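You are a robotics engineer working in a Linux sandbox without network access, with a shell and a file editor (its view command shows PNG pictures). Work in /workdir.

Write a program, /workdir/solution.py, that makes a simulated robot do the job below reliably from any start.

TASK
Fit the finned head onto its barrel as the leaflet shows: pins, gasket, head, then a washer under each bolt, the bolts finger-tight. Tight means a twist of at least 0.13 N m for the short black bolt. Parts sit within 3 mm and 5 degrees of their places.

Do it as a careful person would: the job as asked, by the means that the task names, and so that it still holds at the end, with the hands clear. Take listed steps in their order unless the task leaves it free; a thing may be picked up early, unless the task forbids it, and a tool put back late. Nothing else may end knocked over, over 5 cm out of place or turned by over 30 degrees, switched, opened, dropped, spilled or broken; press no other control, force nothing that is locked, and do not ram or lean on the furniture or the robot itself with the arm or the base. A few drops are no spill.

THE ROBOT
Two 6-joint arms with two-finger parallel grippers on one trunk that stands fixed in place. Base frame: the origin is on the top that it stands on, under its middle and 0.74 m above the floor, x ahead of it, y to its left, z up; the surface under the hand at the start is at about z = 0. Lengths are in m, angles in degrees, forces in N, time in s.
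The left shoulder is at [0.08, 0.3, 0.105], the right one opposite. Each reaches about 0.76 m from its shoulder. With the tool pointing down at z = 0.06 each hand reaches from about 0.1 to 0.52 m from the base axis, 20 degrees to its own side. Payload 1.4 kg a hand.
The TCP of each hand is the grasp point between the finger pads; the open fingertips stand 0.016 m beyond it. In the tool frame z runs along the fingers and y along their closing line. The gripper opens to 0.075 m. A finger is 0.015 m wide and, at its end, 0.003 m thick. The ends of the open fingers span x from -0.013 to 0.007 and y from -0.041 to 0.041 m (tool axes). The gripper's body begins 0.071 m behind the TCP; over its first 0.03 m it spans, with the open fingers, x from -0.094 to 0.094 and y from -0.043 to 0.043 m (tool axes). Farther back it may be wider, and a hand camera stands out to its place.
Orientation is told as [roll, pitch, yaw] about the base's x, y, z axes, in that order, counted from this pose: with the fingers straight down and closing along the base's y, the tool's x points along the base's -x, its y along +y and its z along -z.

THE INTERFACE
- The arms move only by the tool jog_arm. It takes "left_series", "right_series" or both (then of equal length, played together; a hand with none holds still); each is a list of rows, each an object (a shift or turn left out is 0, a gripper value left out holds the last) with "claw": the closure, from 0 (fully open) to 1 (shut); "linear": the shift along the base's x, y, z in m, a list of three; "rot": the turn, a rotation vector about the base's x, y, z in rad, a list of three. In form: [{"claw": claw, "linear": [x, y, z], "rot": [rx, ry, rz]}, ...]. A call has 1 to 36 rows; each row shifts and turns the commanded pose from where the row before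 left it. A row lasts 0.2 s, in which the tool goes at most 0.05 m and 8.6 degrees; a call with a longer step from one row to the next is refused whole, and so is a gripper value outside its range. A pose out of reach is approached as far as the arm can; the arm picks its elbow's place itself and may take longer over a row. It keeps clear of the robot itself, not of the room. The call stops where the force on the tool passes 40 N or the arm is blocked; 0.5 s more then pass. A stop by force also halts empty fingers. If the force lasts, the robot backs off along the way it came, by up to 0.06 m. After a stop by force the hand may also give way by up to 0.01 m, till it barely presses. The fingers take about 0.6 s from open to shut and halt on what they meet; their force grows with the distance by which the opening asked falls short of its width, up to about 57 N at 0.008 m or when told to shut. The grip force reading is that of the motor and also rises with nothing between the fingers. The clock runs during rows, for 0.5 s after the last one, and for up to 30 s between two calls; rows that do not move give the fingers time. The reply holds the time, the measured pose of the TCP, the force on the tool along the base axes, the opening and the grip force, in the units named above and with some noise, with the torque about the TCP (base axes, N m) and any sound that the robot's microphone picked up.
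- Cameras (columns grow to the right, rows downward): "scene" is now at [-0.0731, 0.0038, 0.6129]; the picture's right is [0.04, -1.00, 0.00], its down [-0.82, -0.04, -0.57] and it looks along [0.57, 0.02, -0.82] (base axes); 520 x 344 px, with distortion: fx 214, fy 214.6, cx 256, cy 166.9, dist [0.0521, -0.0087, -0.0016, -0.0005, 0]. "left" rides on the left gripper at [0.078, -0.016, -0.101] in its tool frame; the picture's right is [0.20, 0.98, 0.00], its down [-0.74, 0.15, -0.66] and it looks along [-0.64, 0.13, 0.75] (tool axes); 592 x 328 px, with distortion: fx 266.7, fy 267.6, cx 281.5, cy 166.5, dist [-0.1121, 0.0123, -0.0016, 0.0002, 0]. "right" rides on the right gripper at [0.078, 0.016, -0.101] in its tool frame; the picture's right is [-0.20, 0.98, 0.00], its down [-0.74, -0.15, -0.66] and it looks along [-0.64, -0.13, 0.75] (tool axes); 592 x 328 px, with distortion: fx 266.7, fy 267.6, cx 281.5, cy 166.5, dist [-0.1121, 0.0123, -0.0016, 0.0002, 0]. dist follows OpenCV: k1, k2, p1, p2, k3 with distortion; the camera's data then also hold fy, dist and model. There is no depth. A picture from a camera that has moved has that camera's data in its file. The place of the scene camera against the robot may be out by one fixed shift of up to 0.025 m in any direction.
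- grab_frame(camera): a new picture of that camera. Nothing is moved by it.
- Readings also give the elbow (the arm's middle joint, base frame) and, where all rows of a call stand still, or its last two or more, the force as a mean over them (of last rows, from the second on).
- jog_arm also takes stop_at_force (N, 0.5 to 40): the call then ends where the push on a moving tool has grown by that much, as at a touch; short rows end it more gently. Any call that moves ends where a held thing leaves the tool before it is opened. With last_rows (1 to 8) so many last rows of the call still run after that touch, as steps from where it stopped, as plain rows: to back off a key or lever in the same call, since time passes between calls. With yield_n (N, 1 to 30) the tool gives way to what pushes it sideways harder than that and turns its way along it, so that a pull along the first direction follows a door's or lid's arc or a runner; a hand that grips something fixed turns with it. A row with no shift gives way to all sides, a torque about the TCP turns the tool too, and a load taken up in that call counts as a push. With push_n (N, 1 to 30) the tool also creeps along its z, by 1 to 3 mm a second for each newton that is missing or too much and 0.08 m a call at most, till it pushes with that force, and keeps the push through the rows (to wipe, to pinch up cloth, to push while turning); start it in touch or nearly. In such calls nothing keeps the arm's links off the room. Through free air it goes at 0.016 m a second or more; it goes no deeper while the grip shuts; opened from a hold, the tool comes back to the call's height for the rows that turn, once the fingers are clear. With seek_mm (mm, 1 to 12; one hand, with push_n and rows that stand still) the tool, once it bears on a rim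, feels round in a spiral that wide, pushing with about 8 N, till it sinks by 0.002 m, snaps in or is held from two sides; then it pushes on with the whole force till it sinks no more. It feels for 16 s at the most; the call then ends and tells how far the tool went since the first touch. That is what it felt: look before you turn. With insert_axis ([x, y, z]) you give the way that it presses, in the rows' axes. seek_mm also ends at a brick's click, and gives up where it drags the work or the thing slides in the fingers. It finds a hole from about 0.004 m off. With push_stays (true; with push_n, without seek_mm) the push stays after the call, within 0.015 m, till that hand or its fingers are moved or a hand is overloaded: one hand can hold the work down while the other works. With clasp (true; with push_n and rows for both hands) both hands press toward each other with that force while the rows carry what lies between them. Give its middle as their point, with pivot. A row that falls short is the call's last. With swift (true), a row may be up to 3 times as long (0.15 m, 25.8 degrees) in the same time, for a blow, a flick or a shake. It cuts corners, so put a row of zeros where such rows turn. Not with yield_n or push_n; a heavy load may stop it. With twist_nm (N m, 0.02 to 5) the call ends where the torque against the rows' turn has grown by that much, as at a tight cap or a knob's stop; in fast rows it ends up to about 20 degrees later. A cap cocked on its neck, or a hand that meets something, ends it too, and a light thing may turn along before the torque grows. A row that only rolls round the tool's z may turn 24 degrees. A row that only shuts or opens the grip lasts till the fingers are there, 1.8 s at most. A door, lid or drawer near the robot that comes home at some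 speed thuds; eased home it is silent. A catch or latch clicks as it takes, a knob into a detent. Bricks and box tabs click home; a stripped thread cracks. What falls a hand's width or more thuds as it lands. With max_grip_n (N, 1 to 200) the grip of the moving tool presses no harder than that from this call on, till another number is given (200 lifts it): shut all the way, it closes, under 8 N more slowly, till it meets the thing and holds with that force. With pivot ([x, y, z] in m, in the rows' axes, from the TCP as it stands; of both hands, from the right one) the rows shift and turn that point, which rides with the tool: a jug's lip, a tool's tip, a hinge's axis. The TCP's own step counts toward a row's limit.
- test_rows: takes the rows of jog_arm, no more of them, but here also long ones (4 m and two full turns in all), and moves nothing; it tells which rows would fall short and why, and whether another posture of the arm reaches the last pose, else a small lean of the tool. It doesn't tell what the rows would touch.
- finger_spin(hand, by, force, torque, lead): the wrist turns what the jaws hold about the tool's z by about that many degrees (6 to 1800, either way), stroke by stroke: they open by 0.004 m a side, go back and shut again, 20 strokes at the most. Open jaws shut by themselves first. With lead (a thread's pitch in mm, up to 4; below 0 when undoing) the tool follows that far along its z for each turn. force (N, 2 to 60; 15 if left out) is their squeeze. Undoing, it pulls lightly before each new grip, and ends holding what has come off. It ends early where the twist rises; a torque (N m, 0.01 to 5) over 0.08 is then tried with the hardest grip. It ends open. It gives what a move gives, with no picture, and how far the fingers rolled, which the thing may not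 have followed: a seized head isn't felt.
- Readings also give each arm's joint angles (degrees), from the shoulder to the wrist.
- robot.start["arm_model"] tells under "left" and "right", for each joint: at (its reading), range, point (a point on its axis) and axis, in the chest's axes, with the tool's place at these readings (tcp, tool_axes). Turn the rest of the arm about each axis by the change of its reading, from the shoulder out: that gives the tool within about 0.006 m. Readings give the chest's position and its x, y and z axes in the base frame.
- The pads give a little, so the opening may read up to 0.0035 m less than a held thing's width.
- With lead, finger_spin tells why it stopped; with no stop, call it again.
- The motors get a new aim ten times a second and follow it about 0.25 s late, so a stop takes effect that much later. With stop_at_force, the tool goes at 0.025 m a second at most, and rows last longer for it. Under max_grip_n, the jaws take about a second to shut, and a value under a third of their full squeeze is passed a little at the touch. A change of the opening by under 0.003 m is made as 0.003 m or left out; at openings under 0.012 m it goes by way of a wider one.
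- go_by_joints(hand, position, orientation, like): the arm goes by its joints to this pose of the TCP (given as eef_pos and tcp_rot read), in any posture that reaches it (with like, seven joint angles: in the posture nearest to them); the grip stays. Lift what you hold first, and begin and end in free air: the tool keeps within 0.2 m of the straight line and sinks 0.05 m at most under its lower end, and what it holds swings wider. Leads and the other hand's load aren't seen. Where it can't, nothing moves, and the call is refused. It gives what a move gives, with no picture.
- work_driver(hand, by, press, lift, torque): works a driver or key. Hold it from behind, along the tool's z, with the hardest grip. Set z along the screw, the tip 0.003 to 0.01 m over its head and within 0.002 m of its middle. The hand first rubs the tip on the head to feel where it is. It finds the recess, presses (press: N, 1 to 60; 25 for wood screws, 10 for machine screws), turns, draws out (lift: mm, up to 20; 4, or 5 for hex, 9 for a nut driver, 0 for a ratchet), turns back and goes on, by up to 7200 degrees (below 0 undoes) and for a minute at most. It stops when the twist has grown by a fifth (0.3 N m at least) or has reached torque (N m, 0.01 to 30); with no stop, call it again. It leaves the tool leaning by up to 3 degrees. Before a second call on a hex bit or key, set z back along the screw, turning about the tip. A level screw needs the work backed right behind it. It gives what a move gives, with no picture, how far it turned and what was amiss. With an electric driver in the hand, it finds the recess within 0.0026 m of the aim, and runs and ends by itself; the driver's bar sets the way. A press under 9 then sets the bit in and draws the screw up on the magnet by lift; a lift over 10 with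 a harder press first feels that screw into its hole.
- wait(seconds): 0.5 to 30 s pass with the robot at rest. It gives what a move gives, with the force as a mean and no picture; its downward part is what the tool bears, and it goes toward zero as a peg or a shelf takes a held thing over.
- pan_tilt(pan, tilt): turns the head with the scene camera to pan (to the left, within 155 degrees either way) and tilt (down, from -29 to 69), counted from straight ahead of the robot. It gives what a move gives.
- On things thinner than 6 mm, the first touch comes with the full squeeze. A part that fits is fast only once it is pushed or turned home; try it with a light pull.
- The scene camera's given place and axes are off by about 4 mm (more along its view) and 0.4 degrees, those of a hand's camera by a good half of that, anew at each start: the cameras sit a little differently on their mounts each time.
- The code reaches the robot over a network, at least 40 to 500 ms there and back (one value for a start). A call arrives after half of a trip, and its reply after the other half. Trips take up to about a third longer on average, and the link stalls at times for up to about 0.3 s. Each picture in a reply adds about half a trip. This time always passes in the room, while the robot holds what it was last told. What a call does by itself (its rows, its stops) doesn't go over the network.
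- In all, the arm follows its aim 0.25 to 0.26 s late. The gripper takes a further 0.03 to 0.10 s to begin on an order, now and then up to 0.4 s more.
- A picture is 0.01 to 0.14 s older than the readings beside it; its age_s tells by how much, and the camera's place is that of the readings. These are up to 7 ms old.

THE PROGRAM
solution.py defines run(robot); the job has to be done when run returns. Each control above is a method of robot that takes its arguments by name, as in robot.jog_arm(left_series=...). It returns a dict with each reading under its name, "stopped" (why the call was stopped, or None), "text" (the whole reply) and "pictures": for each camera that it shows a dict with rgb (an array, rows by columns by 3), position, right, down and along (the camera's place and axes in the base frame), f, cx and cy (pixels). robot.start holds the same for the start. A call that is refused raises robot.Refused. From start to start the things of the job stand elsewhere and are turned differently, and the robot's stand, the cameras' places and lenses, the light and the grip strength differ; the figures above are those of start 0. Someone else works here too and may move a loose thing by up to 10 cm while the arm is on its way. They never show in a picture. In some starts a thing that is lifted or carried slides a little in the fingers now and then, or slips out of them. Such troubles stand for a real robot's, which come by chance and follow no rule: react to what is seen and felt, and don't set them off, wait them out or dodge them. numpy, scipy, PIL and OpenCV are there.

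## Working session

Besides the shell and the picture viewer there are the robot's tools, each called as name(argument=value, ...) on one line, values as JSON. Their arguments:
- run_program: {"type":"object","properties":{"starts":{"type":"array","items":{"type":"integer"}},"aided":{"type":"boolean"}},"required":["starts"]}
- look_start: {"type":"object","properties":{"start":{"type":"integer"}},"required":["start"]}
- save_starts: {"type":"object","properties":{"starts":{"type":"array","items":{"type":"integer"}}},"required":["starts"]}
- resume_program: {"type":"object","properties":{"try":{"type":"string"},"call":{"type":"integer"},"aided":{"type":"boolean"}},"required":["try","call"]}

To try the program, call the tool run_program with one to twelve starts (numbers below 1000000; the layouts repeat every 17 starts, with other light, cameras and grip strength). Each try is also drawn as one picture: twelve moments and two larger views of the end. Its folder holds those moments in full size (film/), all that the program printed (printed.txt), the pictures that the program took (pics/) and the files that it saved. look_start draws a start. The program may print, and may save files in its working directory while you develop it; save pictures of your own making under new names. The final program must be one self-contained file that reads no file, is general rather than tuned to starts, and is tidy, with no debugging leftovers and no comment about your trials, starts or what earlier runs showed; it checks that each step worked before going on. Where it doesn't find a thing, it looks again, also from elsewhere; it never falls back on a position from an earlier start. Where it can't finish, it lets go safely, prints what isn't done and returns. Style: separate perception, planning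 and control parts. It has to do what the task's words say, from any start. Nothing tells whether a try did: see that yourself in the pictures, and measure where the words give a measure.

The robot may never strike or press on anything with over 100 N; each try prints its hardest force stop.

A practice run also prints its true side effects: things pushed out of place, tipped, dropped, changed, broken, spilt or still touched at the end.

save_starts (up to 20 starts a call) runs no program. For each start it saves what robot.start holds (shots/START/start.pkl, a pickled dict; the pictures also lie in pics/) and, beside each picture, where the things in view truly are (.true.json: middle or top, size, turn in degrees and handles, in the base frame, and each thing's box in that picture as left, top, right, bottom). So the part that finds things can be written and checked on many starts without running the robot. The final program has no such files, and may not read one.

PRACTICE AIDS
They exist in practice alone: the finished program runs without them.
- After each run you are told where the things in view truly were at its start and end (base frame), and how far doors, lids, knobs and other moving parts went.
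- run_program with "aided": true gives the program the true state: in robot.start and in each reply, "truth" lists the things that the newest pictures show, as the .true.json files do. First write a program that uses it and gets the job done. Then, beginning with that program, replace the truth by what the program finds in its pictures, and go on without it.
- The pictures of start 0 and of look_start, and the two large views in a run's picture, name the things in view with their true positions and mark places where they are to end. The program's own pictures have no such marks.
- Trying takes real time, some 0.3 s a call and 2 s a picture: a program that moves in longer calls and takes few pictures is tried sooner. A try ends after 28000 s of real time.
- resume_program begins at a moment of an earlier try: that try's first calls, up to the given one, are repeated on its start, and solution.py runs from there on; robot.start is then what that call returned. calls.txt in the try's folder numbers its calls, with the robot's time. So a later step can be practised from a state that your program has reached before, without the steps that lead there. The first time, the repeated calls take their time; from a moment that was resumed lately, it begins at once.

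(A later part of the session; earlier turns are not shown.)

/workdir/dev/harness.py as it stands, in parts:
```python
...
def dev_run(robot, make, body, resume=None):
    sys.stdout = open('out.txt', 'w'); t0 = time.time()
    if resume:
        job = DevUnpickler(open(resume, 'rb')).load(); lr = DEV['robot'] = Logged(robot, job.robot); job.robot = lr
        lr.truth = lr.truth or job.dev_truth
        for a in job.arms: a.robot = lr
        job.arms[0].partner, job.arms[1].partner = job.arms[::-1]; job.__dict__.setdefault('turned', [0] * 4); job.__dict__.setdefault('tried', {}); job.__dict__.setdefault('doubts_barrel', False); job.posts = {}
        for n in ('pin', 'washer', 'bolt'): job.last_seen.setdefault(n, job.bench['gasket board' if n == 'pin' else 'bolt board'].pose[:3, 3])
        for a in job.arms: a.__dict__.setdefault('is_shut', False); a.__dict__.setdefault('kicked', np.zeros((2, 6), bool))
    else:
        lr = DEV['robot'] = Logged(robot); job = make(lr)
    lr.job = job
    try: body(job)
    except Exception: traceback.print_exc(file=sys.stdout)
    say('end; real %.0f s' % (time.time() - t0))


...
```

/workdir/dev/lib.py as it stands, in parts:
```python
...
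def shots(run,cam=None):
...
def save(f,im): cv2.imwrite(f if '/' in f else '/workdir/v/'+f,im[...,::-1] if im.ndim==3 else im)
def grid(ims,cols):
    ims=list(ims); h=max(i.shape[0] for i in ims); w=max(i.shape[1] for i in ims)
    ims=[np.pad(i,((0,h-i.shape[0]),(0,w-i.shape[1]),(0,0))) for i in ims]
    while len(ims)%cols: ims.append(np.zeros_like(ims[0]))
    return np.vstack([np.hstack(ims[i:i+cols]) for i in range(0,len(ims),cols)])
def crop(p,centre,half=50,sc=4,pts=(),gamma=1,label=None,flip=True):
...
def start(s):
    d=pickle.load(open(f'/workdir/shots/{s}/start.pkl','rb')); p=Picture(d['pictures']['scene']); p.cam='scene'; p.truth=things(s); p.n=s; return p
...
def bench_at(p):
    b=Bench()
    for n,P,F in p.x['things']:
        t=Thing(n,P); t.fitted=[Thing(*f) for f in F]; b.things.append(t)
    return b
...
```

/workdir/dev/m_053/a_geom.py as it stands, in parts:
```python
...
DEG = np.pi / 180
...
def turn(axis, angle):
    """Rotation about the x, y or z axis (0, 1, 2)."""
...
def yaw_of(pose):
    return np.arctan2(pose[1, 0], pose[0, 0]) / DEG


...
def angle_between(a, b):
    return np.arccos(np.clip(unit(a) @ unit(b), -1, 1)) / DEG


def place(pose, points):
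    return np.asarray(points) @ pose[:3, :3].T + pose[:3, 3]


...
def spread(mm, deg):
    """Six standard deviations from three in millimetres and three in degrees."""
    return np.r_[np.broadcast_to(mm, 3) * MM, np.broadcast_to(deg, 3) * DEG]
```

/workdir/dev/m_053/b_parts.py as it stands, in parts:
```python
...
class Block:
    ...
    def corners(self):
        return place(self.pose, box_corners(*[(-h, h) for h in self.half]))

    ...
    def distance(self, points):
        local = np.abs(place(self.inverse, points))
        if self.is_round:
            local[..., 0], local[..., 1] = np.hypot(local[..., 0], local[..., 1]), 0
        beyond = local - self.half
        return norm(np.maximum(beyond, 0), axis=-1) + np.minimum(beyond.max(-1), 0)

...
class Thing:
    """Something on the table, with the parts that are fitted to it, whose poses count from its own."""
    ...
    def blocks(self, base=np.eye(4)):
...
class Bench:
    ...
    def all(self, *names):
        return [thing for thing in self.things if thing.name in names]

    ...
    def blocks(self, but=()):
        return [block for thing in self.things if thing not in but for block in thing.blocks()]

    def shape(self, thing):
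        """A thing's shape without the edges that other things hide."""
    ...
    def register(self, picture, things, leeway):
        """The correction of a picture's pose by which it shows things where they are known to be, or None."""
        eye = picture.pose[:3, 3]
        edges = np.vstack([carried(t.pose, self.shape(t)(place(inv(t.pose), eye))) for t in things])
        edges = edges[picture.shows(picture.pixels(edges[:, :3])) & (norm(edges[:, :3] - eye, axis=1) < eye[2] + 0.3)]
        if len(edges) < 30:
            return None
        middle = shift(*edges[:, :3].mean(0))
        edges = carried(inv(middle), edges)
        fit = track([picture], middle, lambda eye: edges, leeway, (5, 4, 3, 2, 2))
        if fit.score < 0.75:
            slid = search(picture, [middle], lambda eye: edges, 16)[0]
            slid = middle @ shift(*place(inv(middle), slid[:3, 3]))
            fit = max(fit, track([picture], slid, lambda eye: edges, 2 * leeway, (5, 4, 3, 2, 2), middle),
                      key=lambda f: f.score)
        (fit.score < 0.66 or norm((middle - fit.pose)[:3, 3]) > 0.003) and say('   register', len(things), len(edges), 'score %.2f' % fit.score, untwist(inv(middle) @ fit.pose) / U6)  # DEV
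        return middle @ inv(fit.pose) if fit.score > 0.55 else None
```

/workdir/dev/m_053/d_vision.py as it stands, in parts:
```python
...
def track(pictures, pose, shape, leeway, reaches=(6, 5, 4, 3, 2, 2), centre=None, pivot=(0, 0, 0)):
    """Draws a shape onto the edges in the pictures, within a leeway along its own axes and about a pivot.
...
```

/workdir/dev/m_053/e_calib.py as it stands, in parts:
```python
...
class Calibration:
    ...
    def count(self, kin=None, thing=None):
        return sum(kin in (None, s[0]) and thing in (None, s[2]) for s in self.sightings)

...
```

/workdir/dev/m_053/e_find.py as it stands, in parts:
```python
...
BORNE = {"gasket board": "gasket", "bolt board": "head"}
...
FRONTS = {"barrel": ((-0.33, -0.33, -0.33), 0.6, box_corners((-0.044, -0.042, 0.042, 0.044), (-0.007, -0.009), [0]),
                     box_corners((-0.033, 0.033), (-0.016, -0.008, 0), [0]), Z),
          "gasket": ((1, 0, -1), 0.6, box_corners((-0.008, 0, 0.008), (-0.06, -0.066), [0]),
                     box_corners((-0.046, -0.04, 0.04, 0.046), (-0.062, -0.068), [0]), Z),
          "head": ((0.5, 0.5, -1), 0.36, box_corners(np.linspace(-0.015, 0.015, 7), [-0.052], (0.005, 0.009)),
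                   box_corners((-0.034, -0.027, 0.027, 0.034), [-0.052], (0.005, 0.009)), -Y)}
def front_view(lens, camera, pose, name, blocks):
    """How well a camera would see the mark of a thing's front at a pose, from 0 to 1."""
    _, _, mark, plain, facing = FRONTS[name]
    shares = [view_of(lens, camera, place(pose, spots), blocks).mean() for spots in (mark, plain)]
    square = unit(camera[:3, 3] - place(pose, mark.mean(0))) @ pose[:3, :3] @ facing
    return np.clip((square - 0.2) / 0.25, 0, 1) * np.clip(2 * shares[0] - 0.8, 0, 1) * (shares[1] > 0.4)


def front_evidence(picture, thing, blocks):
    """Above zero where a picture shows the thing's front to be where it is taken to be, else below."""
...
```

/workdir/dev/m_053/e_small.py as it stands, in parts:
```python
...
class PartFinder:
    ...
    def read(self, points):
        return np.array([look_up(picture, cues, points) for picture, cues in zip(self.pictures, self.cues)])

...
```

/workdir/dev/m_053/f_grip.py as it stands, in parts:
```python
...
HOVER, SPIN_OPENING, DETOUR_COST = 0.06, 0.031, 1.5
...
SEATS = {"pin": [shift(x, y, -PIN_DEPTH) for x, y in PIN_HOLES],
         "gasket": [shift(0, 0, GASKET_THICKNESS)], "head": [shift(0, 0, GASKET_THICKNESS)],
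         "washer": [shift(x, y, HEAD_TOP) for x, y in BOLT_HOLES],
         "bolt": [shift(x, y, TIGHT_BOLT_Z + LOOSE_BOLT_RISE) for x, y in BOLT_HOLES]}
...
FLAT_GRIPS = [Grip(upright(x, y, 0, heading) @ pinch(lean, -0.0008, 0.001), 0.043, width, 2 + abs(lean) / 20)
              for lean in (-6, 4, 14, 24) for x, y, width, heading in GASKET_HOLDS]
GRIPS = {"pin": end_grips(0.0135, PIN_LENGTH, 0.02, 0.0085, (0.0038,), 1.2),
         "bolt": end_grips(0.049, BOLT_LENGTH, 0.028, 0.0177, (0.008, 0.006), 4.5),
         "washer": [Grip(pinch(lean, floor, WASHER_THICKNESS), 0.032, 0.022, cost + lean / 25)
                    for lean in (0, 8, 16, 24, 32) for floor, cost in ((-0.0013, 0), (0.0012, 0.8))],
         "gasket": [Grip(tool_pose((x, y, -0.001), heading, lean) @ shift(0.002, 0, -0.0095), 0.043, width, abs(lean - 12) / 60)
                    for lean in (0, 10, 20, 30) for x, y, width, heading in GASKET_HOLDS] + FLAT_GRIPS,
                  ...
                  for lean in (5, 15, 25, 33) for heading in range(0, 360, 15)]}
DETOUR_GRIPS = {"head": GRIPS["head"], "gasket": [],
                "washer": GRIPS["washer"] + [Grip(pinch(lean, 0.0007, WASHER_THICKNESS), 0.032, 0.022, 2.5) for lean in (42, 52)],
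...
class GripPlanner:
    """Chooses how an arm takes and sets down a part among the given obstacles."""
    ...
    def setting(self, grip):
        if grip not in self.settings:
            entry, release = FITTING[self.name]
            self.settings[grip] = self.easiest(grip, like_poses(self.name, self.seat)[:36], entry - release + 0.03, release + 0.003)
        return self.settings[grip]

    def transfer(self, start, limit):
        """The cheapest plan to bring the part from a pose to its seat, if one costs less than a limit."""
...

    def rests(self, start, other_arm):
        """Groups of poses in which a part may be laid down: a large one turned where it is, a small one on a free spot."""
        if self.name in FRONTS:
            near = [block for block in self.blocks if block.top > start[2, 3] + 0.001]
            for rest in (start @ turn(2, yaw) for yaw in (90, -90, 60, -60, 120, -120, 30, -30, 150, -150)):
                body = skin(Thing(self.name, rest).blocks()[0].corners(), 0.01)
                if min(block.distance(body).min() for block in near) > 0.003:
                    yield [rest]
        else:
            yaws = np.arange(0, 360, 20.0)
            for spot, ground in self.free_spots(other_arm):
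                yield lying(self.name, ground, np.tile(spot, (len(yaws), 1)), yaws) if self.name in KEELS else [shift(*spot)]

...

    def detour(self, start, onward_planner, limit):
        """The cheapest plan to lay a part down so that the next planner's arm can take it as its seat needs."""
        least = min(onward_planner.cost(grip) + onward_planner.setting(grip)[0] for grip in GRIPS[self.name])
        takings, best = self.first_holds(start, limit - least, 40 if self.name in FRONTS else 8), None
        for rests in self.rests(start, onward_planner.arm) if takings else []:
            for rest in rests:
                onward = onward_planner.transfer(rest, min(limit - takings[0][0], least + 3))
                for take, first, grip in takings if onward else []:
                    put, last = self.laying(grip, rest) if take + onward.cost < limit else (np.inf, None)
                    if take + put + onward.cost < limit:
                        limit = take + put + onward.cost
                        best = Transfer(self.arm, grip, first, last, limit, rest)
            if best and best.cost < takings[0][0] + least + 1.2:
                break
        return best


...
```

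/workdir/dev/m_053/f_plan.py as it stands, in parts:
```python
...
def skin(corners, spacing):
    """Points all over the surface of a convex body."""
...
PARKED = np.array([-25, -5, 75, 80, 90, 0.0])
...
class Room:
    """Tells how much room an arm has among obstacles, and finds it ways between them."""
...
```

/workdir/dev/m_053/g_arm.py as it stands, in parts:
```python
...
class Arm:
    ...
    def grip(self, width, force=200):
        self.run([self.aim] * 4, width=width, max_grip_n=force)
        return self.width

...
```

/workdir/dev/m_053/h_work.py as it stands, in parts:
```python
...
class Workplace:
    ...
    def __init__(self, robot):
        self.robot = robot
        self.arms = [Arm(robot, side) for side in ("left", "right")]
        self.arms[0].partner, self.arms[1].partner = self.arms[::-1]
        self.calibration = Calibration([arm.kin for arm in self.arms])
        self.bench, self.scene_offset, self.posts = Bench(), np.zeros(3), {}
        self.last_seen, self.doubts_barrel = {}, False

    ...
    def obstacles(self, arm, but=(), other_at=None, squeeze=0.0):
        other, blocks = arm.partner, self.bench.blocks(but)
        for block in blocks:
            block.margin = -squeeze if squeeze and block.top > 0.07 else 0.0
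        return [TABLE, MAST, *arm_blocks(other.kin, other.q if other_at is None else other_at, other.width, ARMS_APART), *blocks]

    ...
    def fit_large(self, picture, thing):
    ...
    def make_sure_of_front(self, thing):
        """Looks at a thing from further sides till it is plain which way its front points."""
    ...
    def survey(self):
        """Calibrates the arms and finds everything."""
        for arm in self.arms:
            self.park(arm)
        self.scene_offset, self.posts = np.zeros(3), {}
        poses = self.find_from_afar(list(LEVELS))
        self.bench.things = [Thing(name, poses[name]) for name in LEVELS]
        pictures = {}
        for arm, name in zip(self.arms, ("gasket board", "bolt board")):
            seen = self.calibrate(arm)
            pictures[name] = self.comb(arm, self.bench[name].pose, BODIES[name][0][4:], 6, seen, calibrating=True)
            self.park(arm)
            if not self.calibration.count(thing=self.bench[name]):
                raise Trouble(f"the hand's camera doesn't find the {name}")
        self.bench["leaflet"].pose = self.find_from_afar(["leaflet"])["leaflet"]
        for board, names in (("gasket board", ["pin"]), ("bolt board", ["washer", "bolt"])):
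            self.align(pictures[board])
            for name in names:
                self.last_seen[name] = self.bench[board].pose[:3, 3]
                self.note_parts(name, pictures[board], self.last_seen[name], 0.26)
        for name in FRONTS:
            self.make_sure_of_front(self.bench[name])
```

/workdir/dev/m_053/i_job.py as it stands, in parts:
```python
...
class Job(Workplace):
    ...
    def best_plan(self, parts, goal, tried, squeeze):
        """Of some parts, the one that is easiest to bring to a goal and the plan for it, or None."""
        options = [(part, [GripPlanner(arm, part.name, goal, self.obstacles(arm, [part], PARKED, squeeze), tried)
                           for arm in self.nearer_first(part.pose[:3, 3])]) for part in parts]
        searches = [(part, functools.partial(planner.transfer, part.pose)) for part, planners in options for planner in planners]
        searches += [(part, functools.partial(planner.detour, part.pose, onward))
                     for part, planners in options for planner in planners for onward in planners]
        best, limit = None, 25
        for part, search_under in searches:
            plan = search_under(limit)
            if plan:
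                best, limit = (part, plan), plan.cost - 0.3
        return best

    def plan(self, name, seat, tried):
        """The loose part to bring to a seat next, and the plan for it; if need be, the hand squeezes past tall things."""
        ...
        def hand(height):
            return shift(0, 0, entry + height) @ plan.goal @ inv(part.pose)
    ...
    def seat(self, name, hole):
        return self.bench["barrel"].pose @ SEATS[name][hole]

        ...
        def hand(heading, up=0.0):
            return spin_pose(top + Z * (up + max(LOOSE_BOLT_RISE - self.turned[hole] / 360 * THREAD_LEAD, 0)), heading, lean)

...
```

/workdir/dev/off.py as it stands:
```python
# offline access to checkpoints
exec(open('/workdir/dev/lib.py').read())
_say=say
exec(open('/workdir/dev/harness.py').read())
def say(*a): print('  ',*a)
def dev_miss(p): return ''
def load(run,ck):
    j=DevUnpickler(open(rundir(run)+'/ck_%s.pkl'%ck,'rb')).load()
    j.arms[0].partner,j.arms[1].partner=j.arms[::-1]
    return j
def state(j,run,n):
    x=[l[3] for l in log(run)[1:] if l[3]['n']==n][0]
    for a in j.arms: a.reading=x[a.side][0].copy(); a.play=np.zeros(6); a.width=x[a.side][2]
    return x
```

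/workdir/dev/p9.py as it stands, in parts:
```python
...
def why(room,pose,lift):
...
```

```bash
cd /workdir/dev; cat lib.py | sed -n 1,80p; cat b6.py
```

```text
import pickle,time,sys,glob,json
for f in open('/workdir/dev/order.txt').read().split(): exec(compile(open(f'/workdir/dev/m/{f}.py').read(),f'/workdir/dev/m/{f}.py','exec'))
np.set_printoptions(precision=2,suppress=True,linewidth=220); U6=spread(1,1)
def wrap(angle, period=360.0): return (angle + period / 2) % period - period / 2
def rundir(run): return glob.glob(f'/workdir/runs/{run}*')[0]
def log(run):
    f=open(rundir(run)+'/log.pkl','rb'); out=[]
    try:
        while True: out.append(pickle.load(f))
    except EOFError: pass
    return out[0] if isinstance(out[0],list) else out
def shots(run,cam=None):
    out=[]
    for name,k,r,x in log(run):
        if name=='grab_frame' and (cam is None or k['camera']==cam):
            c=k['camera']; p=Picture(r['pictures'][c]); p.n=x['n']; p.cam=c; p.truth=r.get('truth'); p.x=x
            if c in x:
                p.kin=Kinematics(c); p.kin.set_flaws(x[c][1]); p.q=x[c][0]; p.w=x[c][2]; p.tool=p.kin.true(p.q); p.pose=p.tool@p.kin.mount
                p.hidden=p.cover([place(p.tool,h) for h in hand_hulls(p.w)])
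            out.append(p)
    return out
def save(f,im): cv2.imwrite(f if '/' in f else '/workdir/v/'+f,im[...,::-1] if im.ndim==3 else im)
def grid(ims,cols):
    ims=list(ims); h=max(i.shape[0] for i in ims); w=max(i.shape[1] for i in ims)
    ims=[np.pad(i,((0,h-i.shape[0]),(0,w-i.shape[1]),(0,0))) for i in ims]
    while len(ims)%cols: ims.append(np.zeros_like(ims[0]))
    return np.vstack([np.hstack(ims[i:i+cols]) for i in range(0,len(ims),cols)])
def crop(p,centre,half=50,sc=4,pts=(),gamma=1,label=None,flip=True):
    c=np.rint(p.pixels(np.array(centre)) if len(centre)==3 else centre).astype(int); hx,hy=np.broadcast_to(half,2)
    im=cv2.warpAffine(p.rgb,np.array([[sc,0,(hx-c[0]+.5)*sc-.5],[0,sc,(hy-c[1]+.5)*sc-.5]],float),(int(2*hx*sc),int(2*hy*sc)),flags=cv2.INTER_CUBIC)
    if gamma!=1: im=(255*(im/255.)**gamma).astype(np.uint8)
    for P,col in zip(pts,[(0,255,0),(255,0,255),(0,255,255),(255,255,0)]*3):
        if len(P)==0: continue
        uv=p.pixels(np.array(P)[:,:3]) if np.shape(P)[1]>2 else np.array(P)
        for u,v in (uv-c+[hx+.5,hy+.5])*sc-.5:
            if abs(u)<1e4 and abs(v)<1e4: cv2.circle(im,(int(round(u)),int(round(v))),1 if sc>=4 else 0,col,-1)
    if flip and getattr(p,'cam','')!='scene': im=im[::-1,::-1].copy()
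    cv2.putText(im,str(label if label is not None else getattr(p,'n','')),(3,14),0,0.5,(255,0,0),1)
    return im
def outl(p,pose,shape): return carried(pose,shape(place(inv(pose),p.pose[:3,3])))
def motion(run,n0=0,n1=10**9,side=None):
    for name,k,r,x in log(run)[1:]:
        if n0<=x['n']<=n1 and 'time_s' in r and name!='grab_frame':
            for s in ([side] if side else [a for a in ('left','right') if a+'_series' in k or k.get('hand')==a]):
                print(x['n'],name,r['time_s'],s,np.array(r[s+'_eef_pos'])*1000,r[s+'_tcp_rot'],'F',r[s+'_wrist_force'],'w',r[s+'_gripper_width'],r[s+'_gripper_force'],r['stopped'] or '')
def ortho(p,z,x0,x1,y0,y1,res=0.0004,gamma=0.6,lines=True):
    ys,xs=np.meshgrid(np.arange(y1,y0,-res),np.arange(x1,x0,-res))
    uv=p.pixels(np.stack([xs,ys,0*xs+z],-1)).astype(np.float32)
    im=cv2.remap(p.rgb,uv[...,0],uv[...,1],cv2.INTER_CUBIC); im=(255*(im/255.)**gamma).astype(np.uint8)
    if not lines: return im
    for x in np.arange(np.ceil(x0*100)+1,x1*100):
        v=int(round((x1-x/100)/res)); im[v:v+1,::4]=(255,0,0); cv2.putText(im,str(int(x*10)),(0,v),0,0.3,(255,0,0),1)
    for y in np.arange(np.ceil(y0*100)+1,y1*100):
        u=int(round((y1-y/100)/res)); im[::4,u:u+1]=(255,0,0)
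        if y%2==0: cv2.putText(im,str(int(y*10)),(u-12,10),0,0.3,(0,0,255),1)
    return im
def things(s):
    out={}
    for c in ('scene','left','right'):
        d=json.load(open(f'/workdir/shots/{s}/pics/000_{c}.true.json')); d=d if isinstance(d,list) else d['things']
        for o in d:
            if 'yaw' in o: out[(o['name'],tuple(o['centre']))]=o
    return list(out.values())
def reg(p,pose,shape,lee=spread(3,.6)):
    f=track([p],pose,shape,lee); p.pose=pose@inv(f.pose)@p.pose; return f
def start(s):
    d=pickle.load(open(f'/workdir/shots/{s}/start.pkl','rb')); p=Picture(d['pictures']['scene']); p.cam='scene'; p.truth=things(s); p.n=s; return p
def one(truth,n): return [o for o in truth if o['name']==n and 'yaw' in o]

def alltruth(run):
    T={}
    for name,k,r,x in log(run):
        for o in r.get('truth') or []:
            if 'yaw' in o: T[o['name'],tuple(o['centre'])]=o
    return list(T.values())
NAMES={'barrel':('finned cylinder barrel',.09),'gasket':('copper head gasket',.024),'head':('finned cylinder head',.008),'gasket board':('gasket board',0),'bolt board':('bolt board',0),'leaflet':('leaflet',0)}
def truepose(T,n):
    o=one(T,NAMES[n][0])[0]; return upright(*o['centre'][:2],NAMES[n][1],o['yaw'])@shift(0,.011*(n=='gasket'),0)
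SURV=['024_start20']+['025_start%d'%s for s in (21,32,33,30,29,24,27,25)]
def truebench(T):
from lib import *
import sys
ims=[]
for run,pt,n0 in eval(sys.argv[1]):
    pt=np.array(pt); S=[p for p in shots(run) if p.n>=n0 and p.cam!='scene' and p.shows(p.pixels(pt),) and 30<p.pixels(pt)[1]<300]
    S=sorted(S,key=lambda p:norm(p.pose[:3,3]-pt)); K=[]
    for p in S:
        if all(norm(p.pose[:3,3]-k.pose[:3,3])>.12 for k in K): K.append(p)
    K=(K+S)[:4]
    for p in K:
        h=int(266*.11/norm(p.pose[:3,3]-pt)); ims.append(cv2.resize(crop(p,pt,h,150/h,gamma=.7,label='%s %d %s'%(run[-3:],p.n,p.cam)),(300,300)))
    print([ (o['name'],o['centre'],o['tilt'],o['yaw']) for o in K[0].truth if o['name'] in ('copper head gasket','finned cylinder head')])
save('a.png',grid(ims,4))
```

```bash
cd /workdir/dev; rm -f ../v/a.png; cat > p11.py <<'E'
exec(open('off.py').read())
exec(open('p9.py').read().split("if __name__")[0].split("import sys,collections")[1]); import collections
ims=[]
for run,ck,name,ns in (('054_start168','s2','gasket',(307,315,323,331)),('054_start165','s3','head',(240,276,305,313))):
    S={p.n:p for p in shots(run)}
    for n in ns:
        j=load(run,ck); p=S[n]; j.bench=bench_at(p); part=j.bench[name]
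        fit=j.fit_large(p,part) if 0 else track([p],part.pose,j.bench.shape(part),spread(3,.7),(5,4,3,2,2))
        ex=copy.copy(p); ex.pose=part.pose@inv(fit.pose)@p.pose
        oth=j.bench.blocks([part])
        print(run,n,'score %.2f'%fit.score,'views',[round(front_view(ex,ex.pose,part.pose@turn(2,y),name,oth),2) for y in (0,180)],'ev',front_evidence(ex,part,oth))
        pts=[place(part.pose@turn(2,y),s) for y in (0,180) for s in FRONTS[name][2:4]]
        h=int(266*.11/norm(p.pose[:3,3]-part.middle)); ims.append(cv2.resize(crop(ex,part.middle,h,4,pts,gamma=.7,label=n),(400,400)))
        for flip in (0,180):
            pose=part.pose@turn(2,flip); out=[]
            for arm in j.arms:
                pl=GripPlanner(arm,name,j.seat(name,0),j.obstacles(arm,[part],PARKED)); t=pl.transfer(pose,25); out.append(t and round(t.cost,1))
            print('    yaw %.0f'%yaw_of(pose),out)
save('a.png',grid(ims,4))
E
python3 p11.py
```

```text
054_start168 307 score 0.74 views [np.float64(1.0), np.float64(1.0)] ev -2.0
    yaw 93 [np.float64(4.5), None]
    yaw -87 [None, None]
054_start168 315 score 0.65 views [np.float64(0.87), np.float64(1.0)] ev -1.8666666666666667
    yaw 93 [np.float64(4.4), None]
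    yaw -87 [None, None]
054_start168 323 score 0.75 views [np.float64(1.0), np.float64(1.0)] ev -2.0
    yaw 93 [np.float64(4.4), None]
    yaw -87 [None, None]
054_start168 331 score 0.67 views [np.float64(0.0), np.float64(1.0)] ev -1.0
    yaw 93 [np.float64(4.4), None]
    yaw -87 [None, None]
054_start165 240 score 0.90 views [np.float64(0.0), np.float64(1.0)] ev -1.0
    yaw 87 [None, None]
    yaw -93 [None, np.float64(1.0)]
054_start165 276 score 0.87 views [np.float64(0.0), np.float64(1.0)] ev -1.0
    yaw 88 [None, None]
    yaw -92 [None, None]
054_start165 305 score 0.91 views [np.float64(0.0), np.float64(1.0)] ev -1.0
    yaw 88 [None, None]
    yaw -92 [None, None]
054_start165 313 score 0.89 views [np.float64(0.0), np.float64(1.0)] ev -1.0
    yaw 87 [None, None]
    yaw -93 [None, np.float64(1.0)]
```

View /workdir/v/a.png

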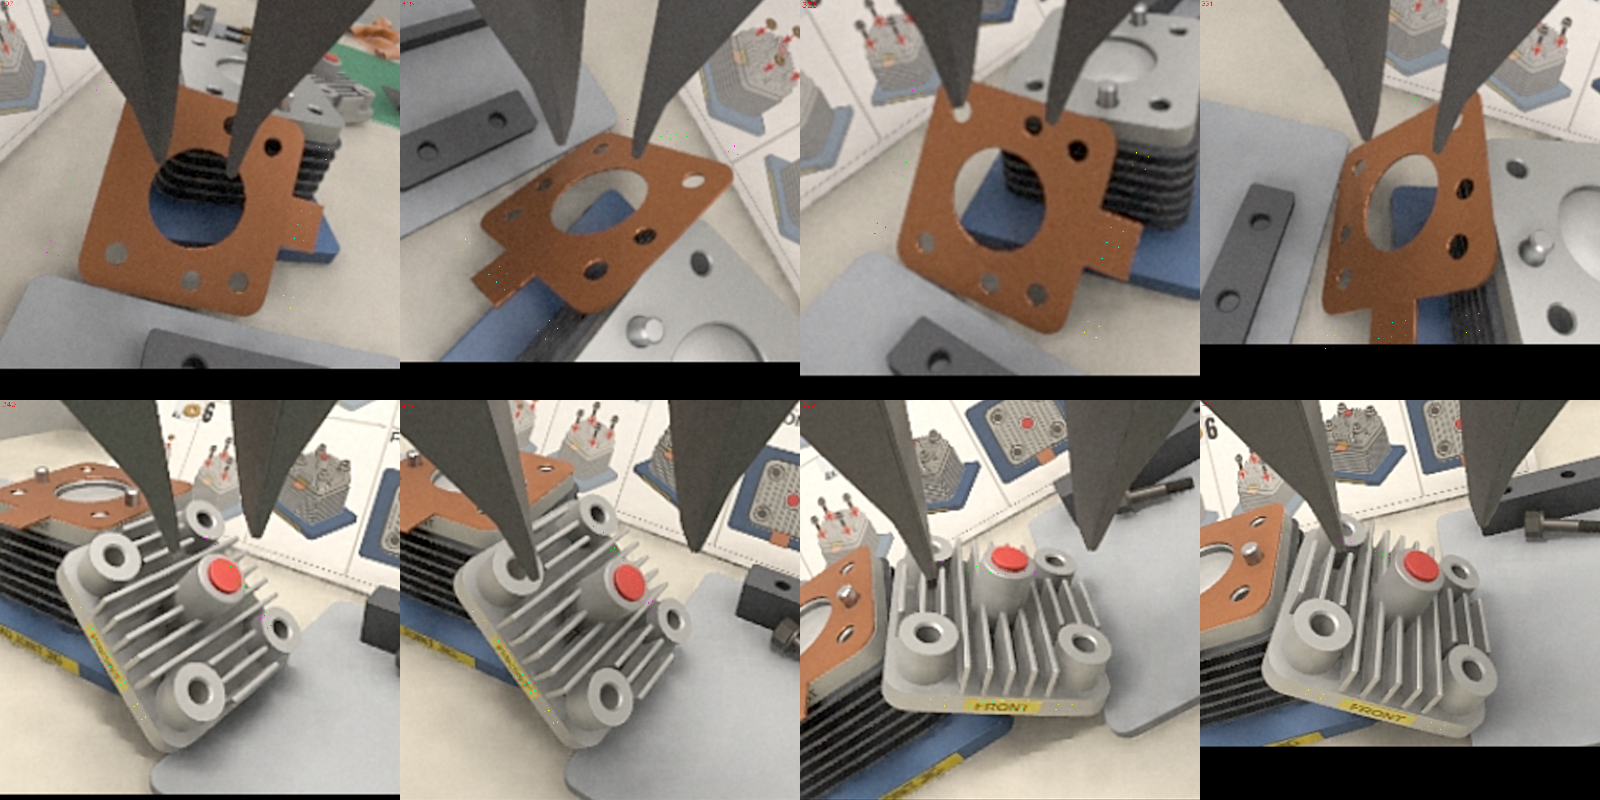

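```bash
cd /workdir/dev; cat > p12.py <<'E'
exec(open('off.py').read())
exec(open('p9.py').read().split("if __name__")[0].split("import sys,collections")[1]); import collections
for run,ck,name,n,side in (('054_start168','s2','gasket',307,0),('054_start165','s3','head',276,1),('054_start165','s3','head',240,1)):
    S={p.n:p for p in shots(run)}
    j=load(run,ck); p=S[n]; j.bench=bench_at(p); part=j.bench[name]; part.pose=part.pose@turn(2,180); arm=j.arms[side]
    pl=GripPlanner(arm,name,j.seat(name,0),j.obstacles(arm,[part],PARKED)); print(run,n)
    for g in GRIPS[name]:
        room=Room(arm.kin,pl.blocks,g.opening); hand=part.pose@g.open_pose
        ang=hand[2,2]<-.45 and abs(hand[2,1])<.37 or name=='gasket' and hand[2,2]<-.3
        w=why(room,hand,HOVER); s=pl.setting(g)[0]
        if name=='gasket' and g not in FLAT_GRIPS or ang or w=='ok' and s<20: print('  ',g.pose[:3,3]*1e3,'head %.0f lean %.0f'%(yaw_of(g.pose),np.arcsin(-g.pose[2,0])/DEG),'zz %.2f zy %.2f'%(hand[2,2],hand[2,1]),bool(ang),w,'set %.1f'%s)
E
python3 p12.py
```

```text
054_start168 307
   [41.4 -5.   8.5] head -90 lean 0 zz -0.59 zy -0.80 True ok set inf
   [-41.4  -5.    8.5] head -90 lean 0 zz -0.59 zy -0.80 True fingers0 set inf
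   [-2.  39.4  8.5] head 180 lean 0 zz -0.59 zy 0.07 True ok set inf
   [41.4 -1.   8.5] head 90 lean 0 zz -0.59 zy 0.80 True ik set inf
   [-41.4  -1.    8.5] head 90 lean 0 zz -0.59 zy 0.80 True fingers0 set 0.7
   [ 2.  39.4  8.5] head -0 lean 0 zz -0.59 zy -0.07 True ik set inf
   [41.4  -6.62  8.01] head -90 lean 10 zz -0.57 zy -0.80 True ok set inf
   [-41.4   -6.62   8.01] head -90 lean 10 zz -0.57 zy -0.80 True fingers0 set 0.7
   [-3.62 39.4   8.01] head 180 lean 10 zz -0.44 zy 0.07 True rest0/19 set inf
   [41.4   0.62  8.01] head 90 lean 10 zz -0.60 zy 0.80 True ik set inf
   [-41.4    0.62   8.01] head 90 lean 10 zz -0.60 zy 0.80 True fingers0 set inf
   [ 3.62 39.4   8.01] head -0 lean 10 zz -0.72 zy -0.07 True ik set inf
   [41.4  -8.13  7.24] head -90 lean 20 zz -0.53 zy -0.80 True ok set inf
   [-41.4   -8.13   7.24] head -90 lean 20 zz -0.53 zy -0.80 True fingers0 set 1.6
   [-5.13 39.4   7.24] head 180 lean 20 zz -0.28 zy 0.07 False rest0/0 set 1.5
   [41.4   2.13  7.24] head 90 lean 20 zz -0.58 zy 0.80 True ik set inf
   [-41.4    2.13   7.24] head 90 lean 20 zz -0.58 zy 0.80 True fingers0 set inf
   [ 5.13 39.4   7.24] head -0 lean 20 zz -0.83 zy -0.07 True ik set inf
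   [41.4  -9.48  6.23] head -90 lean 30 zz -0.48 zy -0.80 True ok set inf
   [-41.4   -9.48   6.23] head -90 lean 30 zz -0.48 zy -0.80 True fingers0 set 2.8
   [-6.48 39.4   6.23] head 180 lean 30 zz -0.11 zy 0.07 False rest0/0 set 2.6
   [41.4   3.48  6.23] head 90 lean 30 zz -0.55 zy 0.80 True ik set inf
   [-41.4    3.48   6.23] head 90 lean 30 zz -0.55 zy 0.80 True fingers0 set inf
   [ 6.48 39.4   6.23] head -0 lean 30 zz -0.91 zy -0.07 True ik set inf
   [41.4  -1.46 13.7 ] head -90 lean -6 zz -0.60 zy -0.80 True ok set inf
   [-41.4   -1.46  13.7 ] head -90 lean -6 zz -0.60 zy -0.80 True fingers20 set inf
   [ 1.54 39.4  13.7 ] head 180 lean -6 zz -0.67 zy 0.07 True ok set inf
   [41.4  -4.54 13.7 ] head 90 lean -6 zz -0.58 zy 0.80 True ik set inf
   [-41.4   -4.54  13.7 ] head 90 lean -6 zz -0.58 zy 0.80 True fingers20 set 0.4
   [-1.54 39.4  13.7 ] head -0 lean -6 zz -0.51 zy -0.07 True ik set inf
   [41.4  -0.82 14.58] head -90 lean 4 zz -0.59 zy -0.80 True ok set inf
   [-41.4   -0.82  14.58] head -90 lean 4 zz -0.59 zy -0.80 True fingers20 set inf
   [ 2.18 39.4  14.58] head 180 lean 4 zz -0.53 zy 0.07 True rest0/21 set inf
   [41.4  -5.18 14.58] head 90 lean 4 zz -0.60 zy 0.80 True ik set inf
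   [-41.4   -5.18  14.58] head 90 lean 4 zz -0.60 zy 0.80 True fingers20 set inf
   [-2.18 39.4  14.58] head -0 lean 4 zz -0.65 zy -0.07 True ik set inf
   [41.4  -2.31 15.21] head -90 lean 14 zz -0.56 zy -0.80 True ok set inf
   [-41.4   -2.31  15.21] head -90 lean 14 zz -0.56 zy -0.80 True fingers20 set 0.1
   [ 0.69 39.4  15.21] head 180 lean 14 zz -0.38 zy 0.07 True rest0/0 set inf
   [41.4  -3.69 15.21] head 90 lean 14 zz -0.59 zy 0.80 True ik set inf
   [-41.4   -3.69  15.21] head 90 lean 14 zz -0.59 zy 0.80 True fingers20 set inf
   [-0.69 39.4  15.21] head -0 lean 14 zz -0.77 zy -0.07 True ik set inf
   [41.4  -4.36 15.34] head -90 lean 24 zz -0.51 zy -0.80 True ok set inf
   [-41.4   -4.36  15.34] head -90 lean 24 zz -0.51 zy -0.80 True fingers20 set 0.2
   [41.4  -1.64 15.34] head 90 lean 24 zz -0.57 zy 0.80 True ik set inf
   [-41.4   -1.64  15.34] head 90 lean 24 zz -0.57 zy 0.80 True fingers20 set inf
   [ 1.36 39.4  15.34] head -0 lean 24 zz -0.87 zy -0.07 True ik set inf
054_start165 276
   [-1.78  0.   54.88] head 180 lean 5 zz -0.81 zy 0.01 True ok set inf
   [-1.72 -0.46 54.88] head -165 lean 5 zz -0.81 zy 0.18 True ok set inf
   [-1.54 -0.89 54.88] head -150 lean 5 zz -0.80 zy 0.33 True ok set inf
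   [ 1.54 -0.89 54.88] head -30 lean 5 zz -0.70 zy 0.32 True ok set inf
   [ 1.72 -0.46 54.88] head -15 lean 5 zz -0.70 zy 0.16 True ok set inf
   [ 1.78 -0.   54.88] head -0 lean 5 zz -0.69 zy -0.01 True ok set inf
   [ 1.72  0.46 54.88] head 15 lean 5 zz -0.70 zy -0.18 True ok set inf
   [ 1.54  0.89 54.88] head 30 lean 5 zz -0.70 zy -0.33 True ok set inf
   [-1.54  0.89 54.88] head 150 lean 5 zz -0.80 zy -0.32 True ik set inf
   [-1.72  0.46 54.88] head 165 lean 5 zz -0.81 zy -0.16 True ik set inf
   [-3.3   0.   54.43] head 180 lean 15 zz -0.90 zy 0.01 True ok set inf
   [-3.18 -0.85 54.43] head -165 lean 15 zz -0.89 zy 0.18 True ok set inf
   [-2.85 -1.65 54.43] head -150 lean 15 zz -0.87 zy 0.33 True ok set inf
   [ 2.85 -1.65 54.43] head -30 lean 15 zz -0.58 zy 0.32 True ok set inf
   [ 3.18 -0.85 54.43] head -15 lean 15 zz -0.56 zy 0.16 True ok set inf
   [ 3.3  -0.   54.43] head -0 lean 15 zz -0.56 zy -0.01 True ok set inf
   [ 3.18  0.85 54.43] head 15 lean 15 zz -0.56 zy -0.18 True ok set inf
   [ 2.85  1.65 54.43] head 30 lean 15 zz -0.58 zy -0.33 True ok set inf
   [-2.85  1.65 54.43] head 150 lean 15 zz -0.88 zy -0.32 True ik set inf
   [-3.18  0.85 54.43] head 165 lean 15 zz -0.89 zy -0.16 True ik set inf
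   [-4.71  0.   53.73] head 180 lean 25 zz -0.96 zy 0.01 True ik set inf
   [-4.55 -1.22 53.73] head -165 lean 25 zz -0.95 zy 0.18 True ok set inf
   [-4.08 -2.35 53.73] head -150 lean 25 zz -0.92 zy 0.33 True ok set inf
   [ 1.22 -4.55 53.73] head -75 lean 25 zz -0.61 zy 0.63 False ok set 0.0
   [ 2.35 -4.08 53.73] head -60 lean 25 zz -0.54 zy 0.57 False ok set 0.0
   [ 3.33 -3.33 53.73] head -45 lean 25 zz -0.49 zy 0.46 False ok set 0.0
   [ 4.08 -2.35 53.73] head -30 lean 25 zz -0.44 zy 0.32 False ok set 0.0
   [ 4.55 -1.22 53.73] head -15 lean 25 zz -0.41 zy 0.16 False ok set 0.1
   [-4.08  2.35 53.73] head 150 lean 25 zz -0.93 zy -0.32 True ik set inf
   [-4.55  1.22 53.73] head 165 lean 25 zz -0.95 zy -0.16 True ik set inf
   [-5.74  0.   53.  ] head 180 lean 33 zz -0.99 zy 0.01 True ik set inf
   [-5.54 -1.49 53.  ] head -165 lean 33 zz -0.98 zy 0.18 True ok set inf
   [-4.97 -2.87 53.  ] head -150 lean 33 zz -0.94 zy 0.33 True ok set inf
   [-0.   -5.74 53.  ] head -90 lean 33 zz -0.63 zy 0.66 False ok set 0.1
   [ 1.49 -5.54 53.  ] head -75 lean 33 zz -0.54 zy 0.63 False ok set 0.1
   [ 2.87 -4.97 53.  ] head -60 lean 33 zz -0.45 zy 0.57 False ok set 0.0
   [ 4.06 -4.06 53.  ] head -45 lean 33 zz -0.38 zy 0.46 False ok set 0.0
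   [ 4.97 -2.87 53.  ] head -30 lean 33 zz -0.32 zy 0.32 False ok set 0.0
   [-4.97  2.87 53.  ] head 150 lean 33 zz -0.94 zy -0.32 True ik set inf
   [-5.54  1.49 53.  ] head 165 lean 33 zz -0.98 zy -0.16 True ik set inf
054_start165 240
   [-1.78  0.   54.88] head 180 lean 5 zz -0.82 zy 0.00 True ok set inf
   [-1.72 -0.46 54.88] head -165 lean 5 zz -0.81 zy 0.17 True ok set inf
   [-1.54 -0.89 54.88] head -150 lean 5 zz -0.81 zy 0.32 True ok set inf
   [ 1.54 -0.89 54.88] head -30 lean 5 zz -0.71 zy 0.32 True ok set inf
   [ 1.72 -0.46 54.88] head -15 lean 5 zz -0.70 zy 0.17 True ok set inf
   [ 1.78 -0.   54.88] head -0 lean 5 zz -0.70 zy -0.00 True ok set inf
   [ 1.72  0.46 54.88] head 15 lean 5 zz -0.70 zy -0.17 True ok set inf
   [ 1.54  0.89 54.88] head 30 lean 5 zz -0.71 zy -0.32 True ok set inf
   [-1.54  0.89 54.88] head 150 lean 5 zz -0.81 zy -0.32 True ik set inf
   [-1.72  0.46 54.88] head 165 lean 5 zz -0.81 zy -0.17 True ik set inf
   [-3.3   0.   54.43] head 180 lean 15 zz -0.90 zy 0.00 True ok set inf
   [-3.18 -0.85 54.43] head -165 lean 15 zz -0.90 zy 0.17 True ok set inf
   [-2.85 -1.65 54.43] head -150 lean 15 zz -0.88 zy 0.32 True ok set inf
   [ 2.85 -1.65 54.43] head -30 lean 15 zz -0.59 zy 0.32 True ok set inf
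   [ 3.18 -0.85 54.43] head -15 lean 15 zz -0.57 zy 0.17 True ok set inf
   [ 3.3  -0.   54.43] head -0 lean 15 zz -0.57 zy -0.00 True ok set inf
   [ 3.18  0.85 54.43] head 15 lean 15 zz -0.57 zy -0.17 True ok set inf
   [ 2.85  1.65 54.43] head 30 lean 15 zz -0.59 zy -0.32 True ok set inf
   [-2.85  1.65 54.43] head 150 lean 15 zz -0.88 zy -0.32 True ik set inf
   [-3.18  0.85 54.43] head 165 lean 15 zz -0.90 zy -0.17 True ik set inf
   [-4.71  0.   53.73] head 180 lean 25 zz -0.96 zy 0.00 True ik set inf
   [-4.55 -1.22 53.73] head -165 lean 25 zz -0.95 zy 0.17 True ok set inf
   [-4.08 -2.35 53.73] head -150 lean 25 zz -0.93 zy 0.32 True ok set inf
   [ 1.22 -4.55 53.73] head -75 lean 25 zz -0.62 zy 0.63 False ok set 0.0
   [ 2.35 -4.08 53.73] head -60 lean 25 zz -0.55 zy 0.56 False ok set 0.0
   [ 3.33 -3.33 53.73] head -45 lean 25 zz -0.50 zy 0.46 False ok set 0.0
   [ 4.08 -2.35 53.73] head -30 lean 25 zz -0.45 zy 0.32 True ok set 0.0
   [ 4.55 -1.22 53.73] head -15 lean 25 zz -0.43 zy 0.17 False ok set 0.1
   [ 4.08  2.35 53.73] head 30 lean 25 zz -0.45 zy -0.32 True rest0/42 set inf
   [-4.08  2.35 53.73] head 150 lean 25 zz -0.93 zy -0.32 True ik set inf
   [-4.55  1.22 53.73] head 165 lean 25 zz -0.95 zy -0.17 True ik set inf
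   [-5.74  0.   53.  ] head 180 lean 33 zz -0.99 zy 0.00 True ik set inf
   [-5.54 -1.49 53.  ] head -165 lean 33 zz -0.98 zy 0.17 True ok set inf
   [-4.97 -2.87 53.  ] head -150 lean 33 zz -0.94 zy 0.32 True ok set inf
   [-0.   -5.74 53.  ] head -90 lean 33 zz -0.64 zy 0.65 False ok set 0.1
   [ 1.49 -5.54 53.  ] head -75 lean 33 zz -0.55 zy 0.63 False ok set 0.1
   [ 2.87 -4.97 53.  ] head -60 lean 33 zz -0.46 zy 0.56 False ok set 0.0
   [ 4.06 -4.06 53.  ] head -45 lean 33 zz -0.39 zy 0.46 False ok set 0.0
   [ 4.97 -2.87 53.  ] head -30 lean 33 zz -0.33 zy 0.32 False ok set 0.0
   [-4.97  2.87 53.  ] head 150 lean 33 zz -0.94 zy -0.32 True ik set inf
   [-5.54  1.49 53.  ] head 165 lean 33 zz -0.98 zy -0.17 True ik set inf
```

```bash
cd /workdir/dev; cat ed.py; cat > /tmp/e.py <<'E'
exec(open('/workdir/dev/ed.py').read())
def rep(f,a,b):
    p='/workdir/dev/m/%s.py'%f; s=open(p).read(); assert s.count(a)==1,(f,a,s.count(a)); open(p,'w').write(s.replace(a,b))
rep('f_grip','''DETOUR_GRIPS = {"head": GRIPS["head"], "gasket": [],''','''DETOUR_GRIPS = {"head": GRIPS["head"], "gasket": GRIPS["gasket"],''')
rep('f_grip','''    def rests(self, start, other_arm):
        """Groups of poses in which a part may be laid down: a large one turned where it is, a small one on a free spot."""
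        if self.name in FRONTS:
            near = [block for block in self.blocks if block.top > start[2, 3] + 0.001]
            for rest in (start @ turn(2, yaw) for yaw in (90, -90, 60, -60, 120, -120, 30, -30, 150, -150)):
                body = skin(Thing(self.name, rest).blocks()[0].corners(), 0.01)
                if min(block.distance(body).min() for block in near) > 0.003:
                    yield [rest]
''','''    def rests(self, start, home, other_arm):
        """Groups of poses to lay a part down in: a plate where it lies level or lay at first, a small part on a free spot."""
        if self.name in FRONTS:
            for level in [start] * (angle_between(start[:3, 2], Z) < 3) + [home]:
                near = [block for block in self.blocks if block.top > level[2, 3] + 0.001]
                for rest in (level @ turn(2, yaw) for yaw in (0, 90, -90, 60, -60, 120, -120, 30, -30, 150, -150, 180)):
                    body = skin(Thing(self.name, rest).blocks()[0].corners(), 0.01)
                    if min(block.distance(body).min() for block in near) > 0.003:
                        yield [rest]
''')
rep('f_grip','def detour(self, start, onward_planner, limit):','def detour(self, start, home, onward_planner, limit):')
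rep('f_grip','self.rests(start, onward_planner.arm)','self.rests(start, home, onward_planner.arm)')
rep('i_job','functools.partial(planner.detour, part.pose, onward))','functools.partial(planner.detour, part.pose, self.homes.get(part.name), onward))')
rep('h_work','self.last_seen, self.doubts_barrel = {}, False','self.homes, self.last_seen, self.doubts_barrel = {}, {}, False')
rep('h_work','''        for name in FRONTS:
            self.make_sure_of_front(self.bench[name])''','''        for name in FRONTS:
            self.make_sure_of_front(self.bench[name])
        self.homes = {name: self.bench[name].pose for name in BORNE.values()}''')
rep('b_parts','''        return middle @ inv(fit.pose) if fit.score > 0.55 else None''','''        is_far = norm((middle - fit.pose)[:3, 3]) > 0.009
        return middle @ inv(fit.pose) if fit.score > (0.68 if is_far else 0.55) else None''')
E
python3 /tmp/e.py; grep -n "def angle_between" -A4 m/a_geom.py
sed -i "s/job.__dict__.setdefault('doubts_barrel', False);/job.__dict__.setdefault('doubts_barrel', False); job.__dict__.setdefault('homes', {t.name: t.pose for t in job.bench.all('gasket', 'head')});/" harness.py
cat > p13.py <<'E'
exec(open('off.py').read())
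for run,ck,name,n in (('054_start168','s2','gasket',307),('054_start165','s3','head',276),('054_start165','s3','head',305)):
    S={p.n:p for p in shots(run)}
    j=load(run,ck); j.homes={t.name:t.pose for t in j.bench.all('gasket','head')}; p=S[n]; j.bench=bench_at(p); part=j.bench[name]; part.pose=part.pose@turn(2,180)
    t=time.time(); part,plan=j.plan(name,SEATS[name][0],[]); print(time.time()-t, 'rest',plan.rest[:3,3],yaw_of(plan.rest),'home',yaw_of(j.homes[name]),'grip',plan.grip.pose[:3,3]*1e3,yaw_of(plan.grip.pose))
    part.pose=plan.rest; j.plan(name,SEATS[name][0],[])
E
python3 p13.py; sed -n 272,277p ../runs/054_start168/calls.txt; sed -n 184,192p ../runs/054_start165/calls.txt; grep INJECT ../runs/054_start165/out.txt
```

```text
def sub(p,a,b,n=1):
    p='/workdir/dev/'+p; s=open(p).read(); assert s.count(a)>=1,(p,a); open(p,'w').write(s.replace(a,b) if n==0 else s.replace(a,b,n))
def between(p,a,b,new):
    p='/workdir/dev/'+p; s=open(p).read(); i=s.index(a); k=s.index(b,i) if b else len(s); open(p,'w').write(s[:i]+new+s[k:])
69:def angle_between(a, b):
70-    return np.arccos(np.clip(unit(a) @ unit(b), -1, 1)) / DEG
71-
72-
73-def place(pose, points):
272 666.3 s grab_frame
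273 669.2 s jog_arm
274 671.9 s jog_arm
275 672.8 s go_by_joints
276 673.9 s jog_arm
277 675.0 s jog_arm
184 360.1 s jog_arm
185 366.7 s jog_arm
186 366.8 s grab_frame
187 369.3 s jog_arm
188 371.1 s jog_arm
189 372.0 s go_by_joints
190 373.1 s jog_arm
191 374.2 s jog_arm
192 375.9 s jog_arm
[67 156s c21] INJECT drop pin share 0.84
   [stop] 68 jog_arm INJECTED: the held thing left the tool
trying again, because the arm INJECTED: the held thing left the tool
[187 367s c36] INJECT drop head share 0.51
   [stop] 188 jog_arm INJECTED: the held thing left the tool
trying again, because the arm INJECTED: the held thing left the toolTraceback (most recent call last):
  File "/workdir/dev/p13.py", line 5, in <module>
    t=time.time(); part,plan=j.plan(name,SEATS[name][0],[]); print(time.time()-t, 'rest',plan.rest[:3,3],yaw_of(plan.rest),'home',yaw_of(j.homes[name]),'grip',plan.grip.pose[:3,3]*1e3,yaw_of(plan.grip.pose))
                             ~~~~~~^^^^^^^^^^^^^^^^^^^^^^^^
  File "/workdir/dev/m/i_job.py", line 46, in plan
    best = self.best_plan(parts, goal, tried, 0.0) or self.best_plan(parts, goal, tried, 0.0035)
           ~~~~~~~~~~~~~~^^^^^^^^^^^^^^^^^^^^^^^^^
  File "/workdir/dev/m/i_job.py", line 37, in best_plan
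    plan = search_under(limit)
  File "/workdir/dev/m/f_grip.py", line 209, in detour
    for rests in self.rests(start, home, onward_planner.arm) if takings else []:
                 ^^^^^^^^^^^^^^^^^^^^^^^^^^^^^^^^^^^^^^^^^^^^^^^^^^^^^^^^^^^^^^
  File "/workdir/dev/m/f_grip.py", line 179, in rests
    for level in [start] * (angle_between(start[:3, 2], Z) < 3) + [home]:
                 ~~~~~~~~^~~~~~~~~~~~~~~~~~~~~~~~~~~~~~~~~~~~~~
TypeError: can't multiply sequence by non-int of type 'numpy.bool'
```

```bash
cd /workdir/dev; sed -i 's/for level in \[start\] \* (angle_between(start\[:3, 2\], Z) < 3) + \[home\]:/for level in [start, home] if angle_between(start[:3, 2], Z) < 3 else [home]:/' m/f_grip.py; python3 p13.py; grep -n "\] \* (" m/*.py | cut -c1-170
```

```text
   PLAN gasket left cost 4.0 detour at [344.7   63.74  49.58] tilt 53 -> 0
0.3653581142425537 rest [0.31 0.24 0.02] -86.67293880943 home -86.67293880943 grip [-2.  39.4  8.5] 180.0
   PLAN gasket left cost 0.8  at [313.34 239.35  24.29] tilt 10 -> 10
   PLAN head right cost 2.2 detour at [337.84 -81.58  66.21] tilt 56 -> 15
0.3121793270111084 rest [ 0.31 -0.14  0.01] -99.85308307143697 home -99.85308307143697 grip [ 3.3  -0.   54.43] -7.016709298534876e-15
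   PLAN head right cost 0.1  at [ 310.25 -141.53   35.64] tilt 25 -> 25
   PLAN head right cost 2.2 detour at [337.72 -82.31  65.99] tilt 56 -> 15
0.30962133407592773 rest [ 0.31 -0.14  0.01] -99.85308307143697 home -99.85308307143697 grip [ 3.3  -0.   54.43] -7.016709298534876e-15
   PLAN head right cost 0.1  at [ 310.25 -141.53   35.64] tilt 25 -> 25
m/e_held.py:26:    down = unit(-hand[2, :3] * (1, 0, 1))
m/e_small.py:63:    floor = heights(blocks, spots[:, None] + ways[:, None] * (places - middle)[:, None]) + radii
m/e_small.py:65:    rests = (floor[:, None] - np.sin(pitches)[:, None] * (places - middle)).max(2)
m/g_arm.py:157:        self.run_through(aims, [speed] * (len(aims) - 5) + [0.2, 1, 1, 1, 1], width)
m/h_work.py:311:        wanted, last_seen = self.missing(name), self.last_seen[name] * (1, 1, 0)
m/i_job.py:125:        self.bench.disproved += [copy.copy(part)] * (part.name == "bolt" and not lies(part.pose))
m/i_job.py:339:        aside = (inv(self.seat(name, hole)) @ pose)[:2, 3] * (name == "washer")
```

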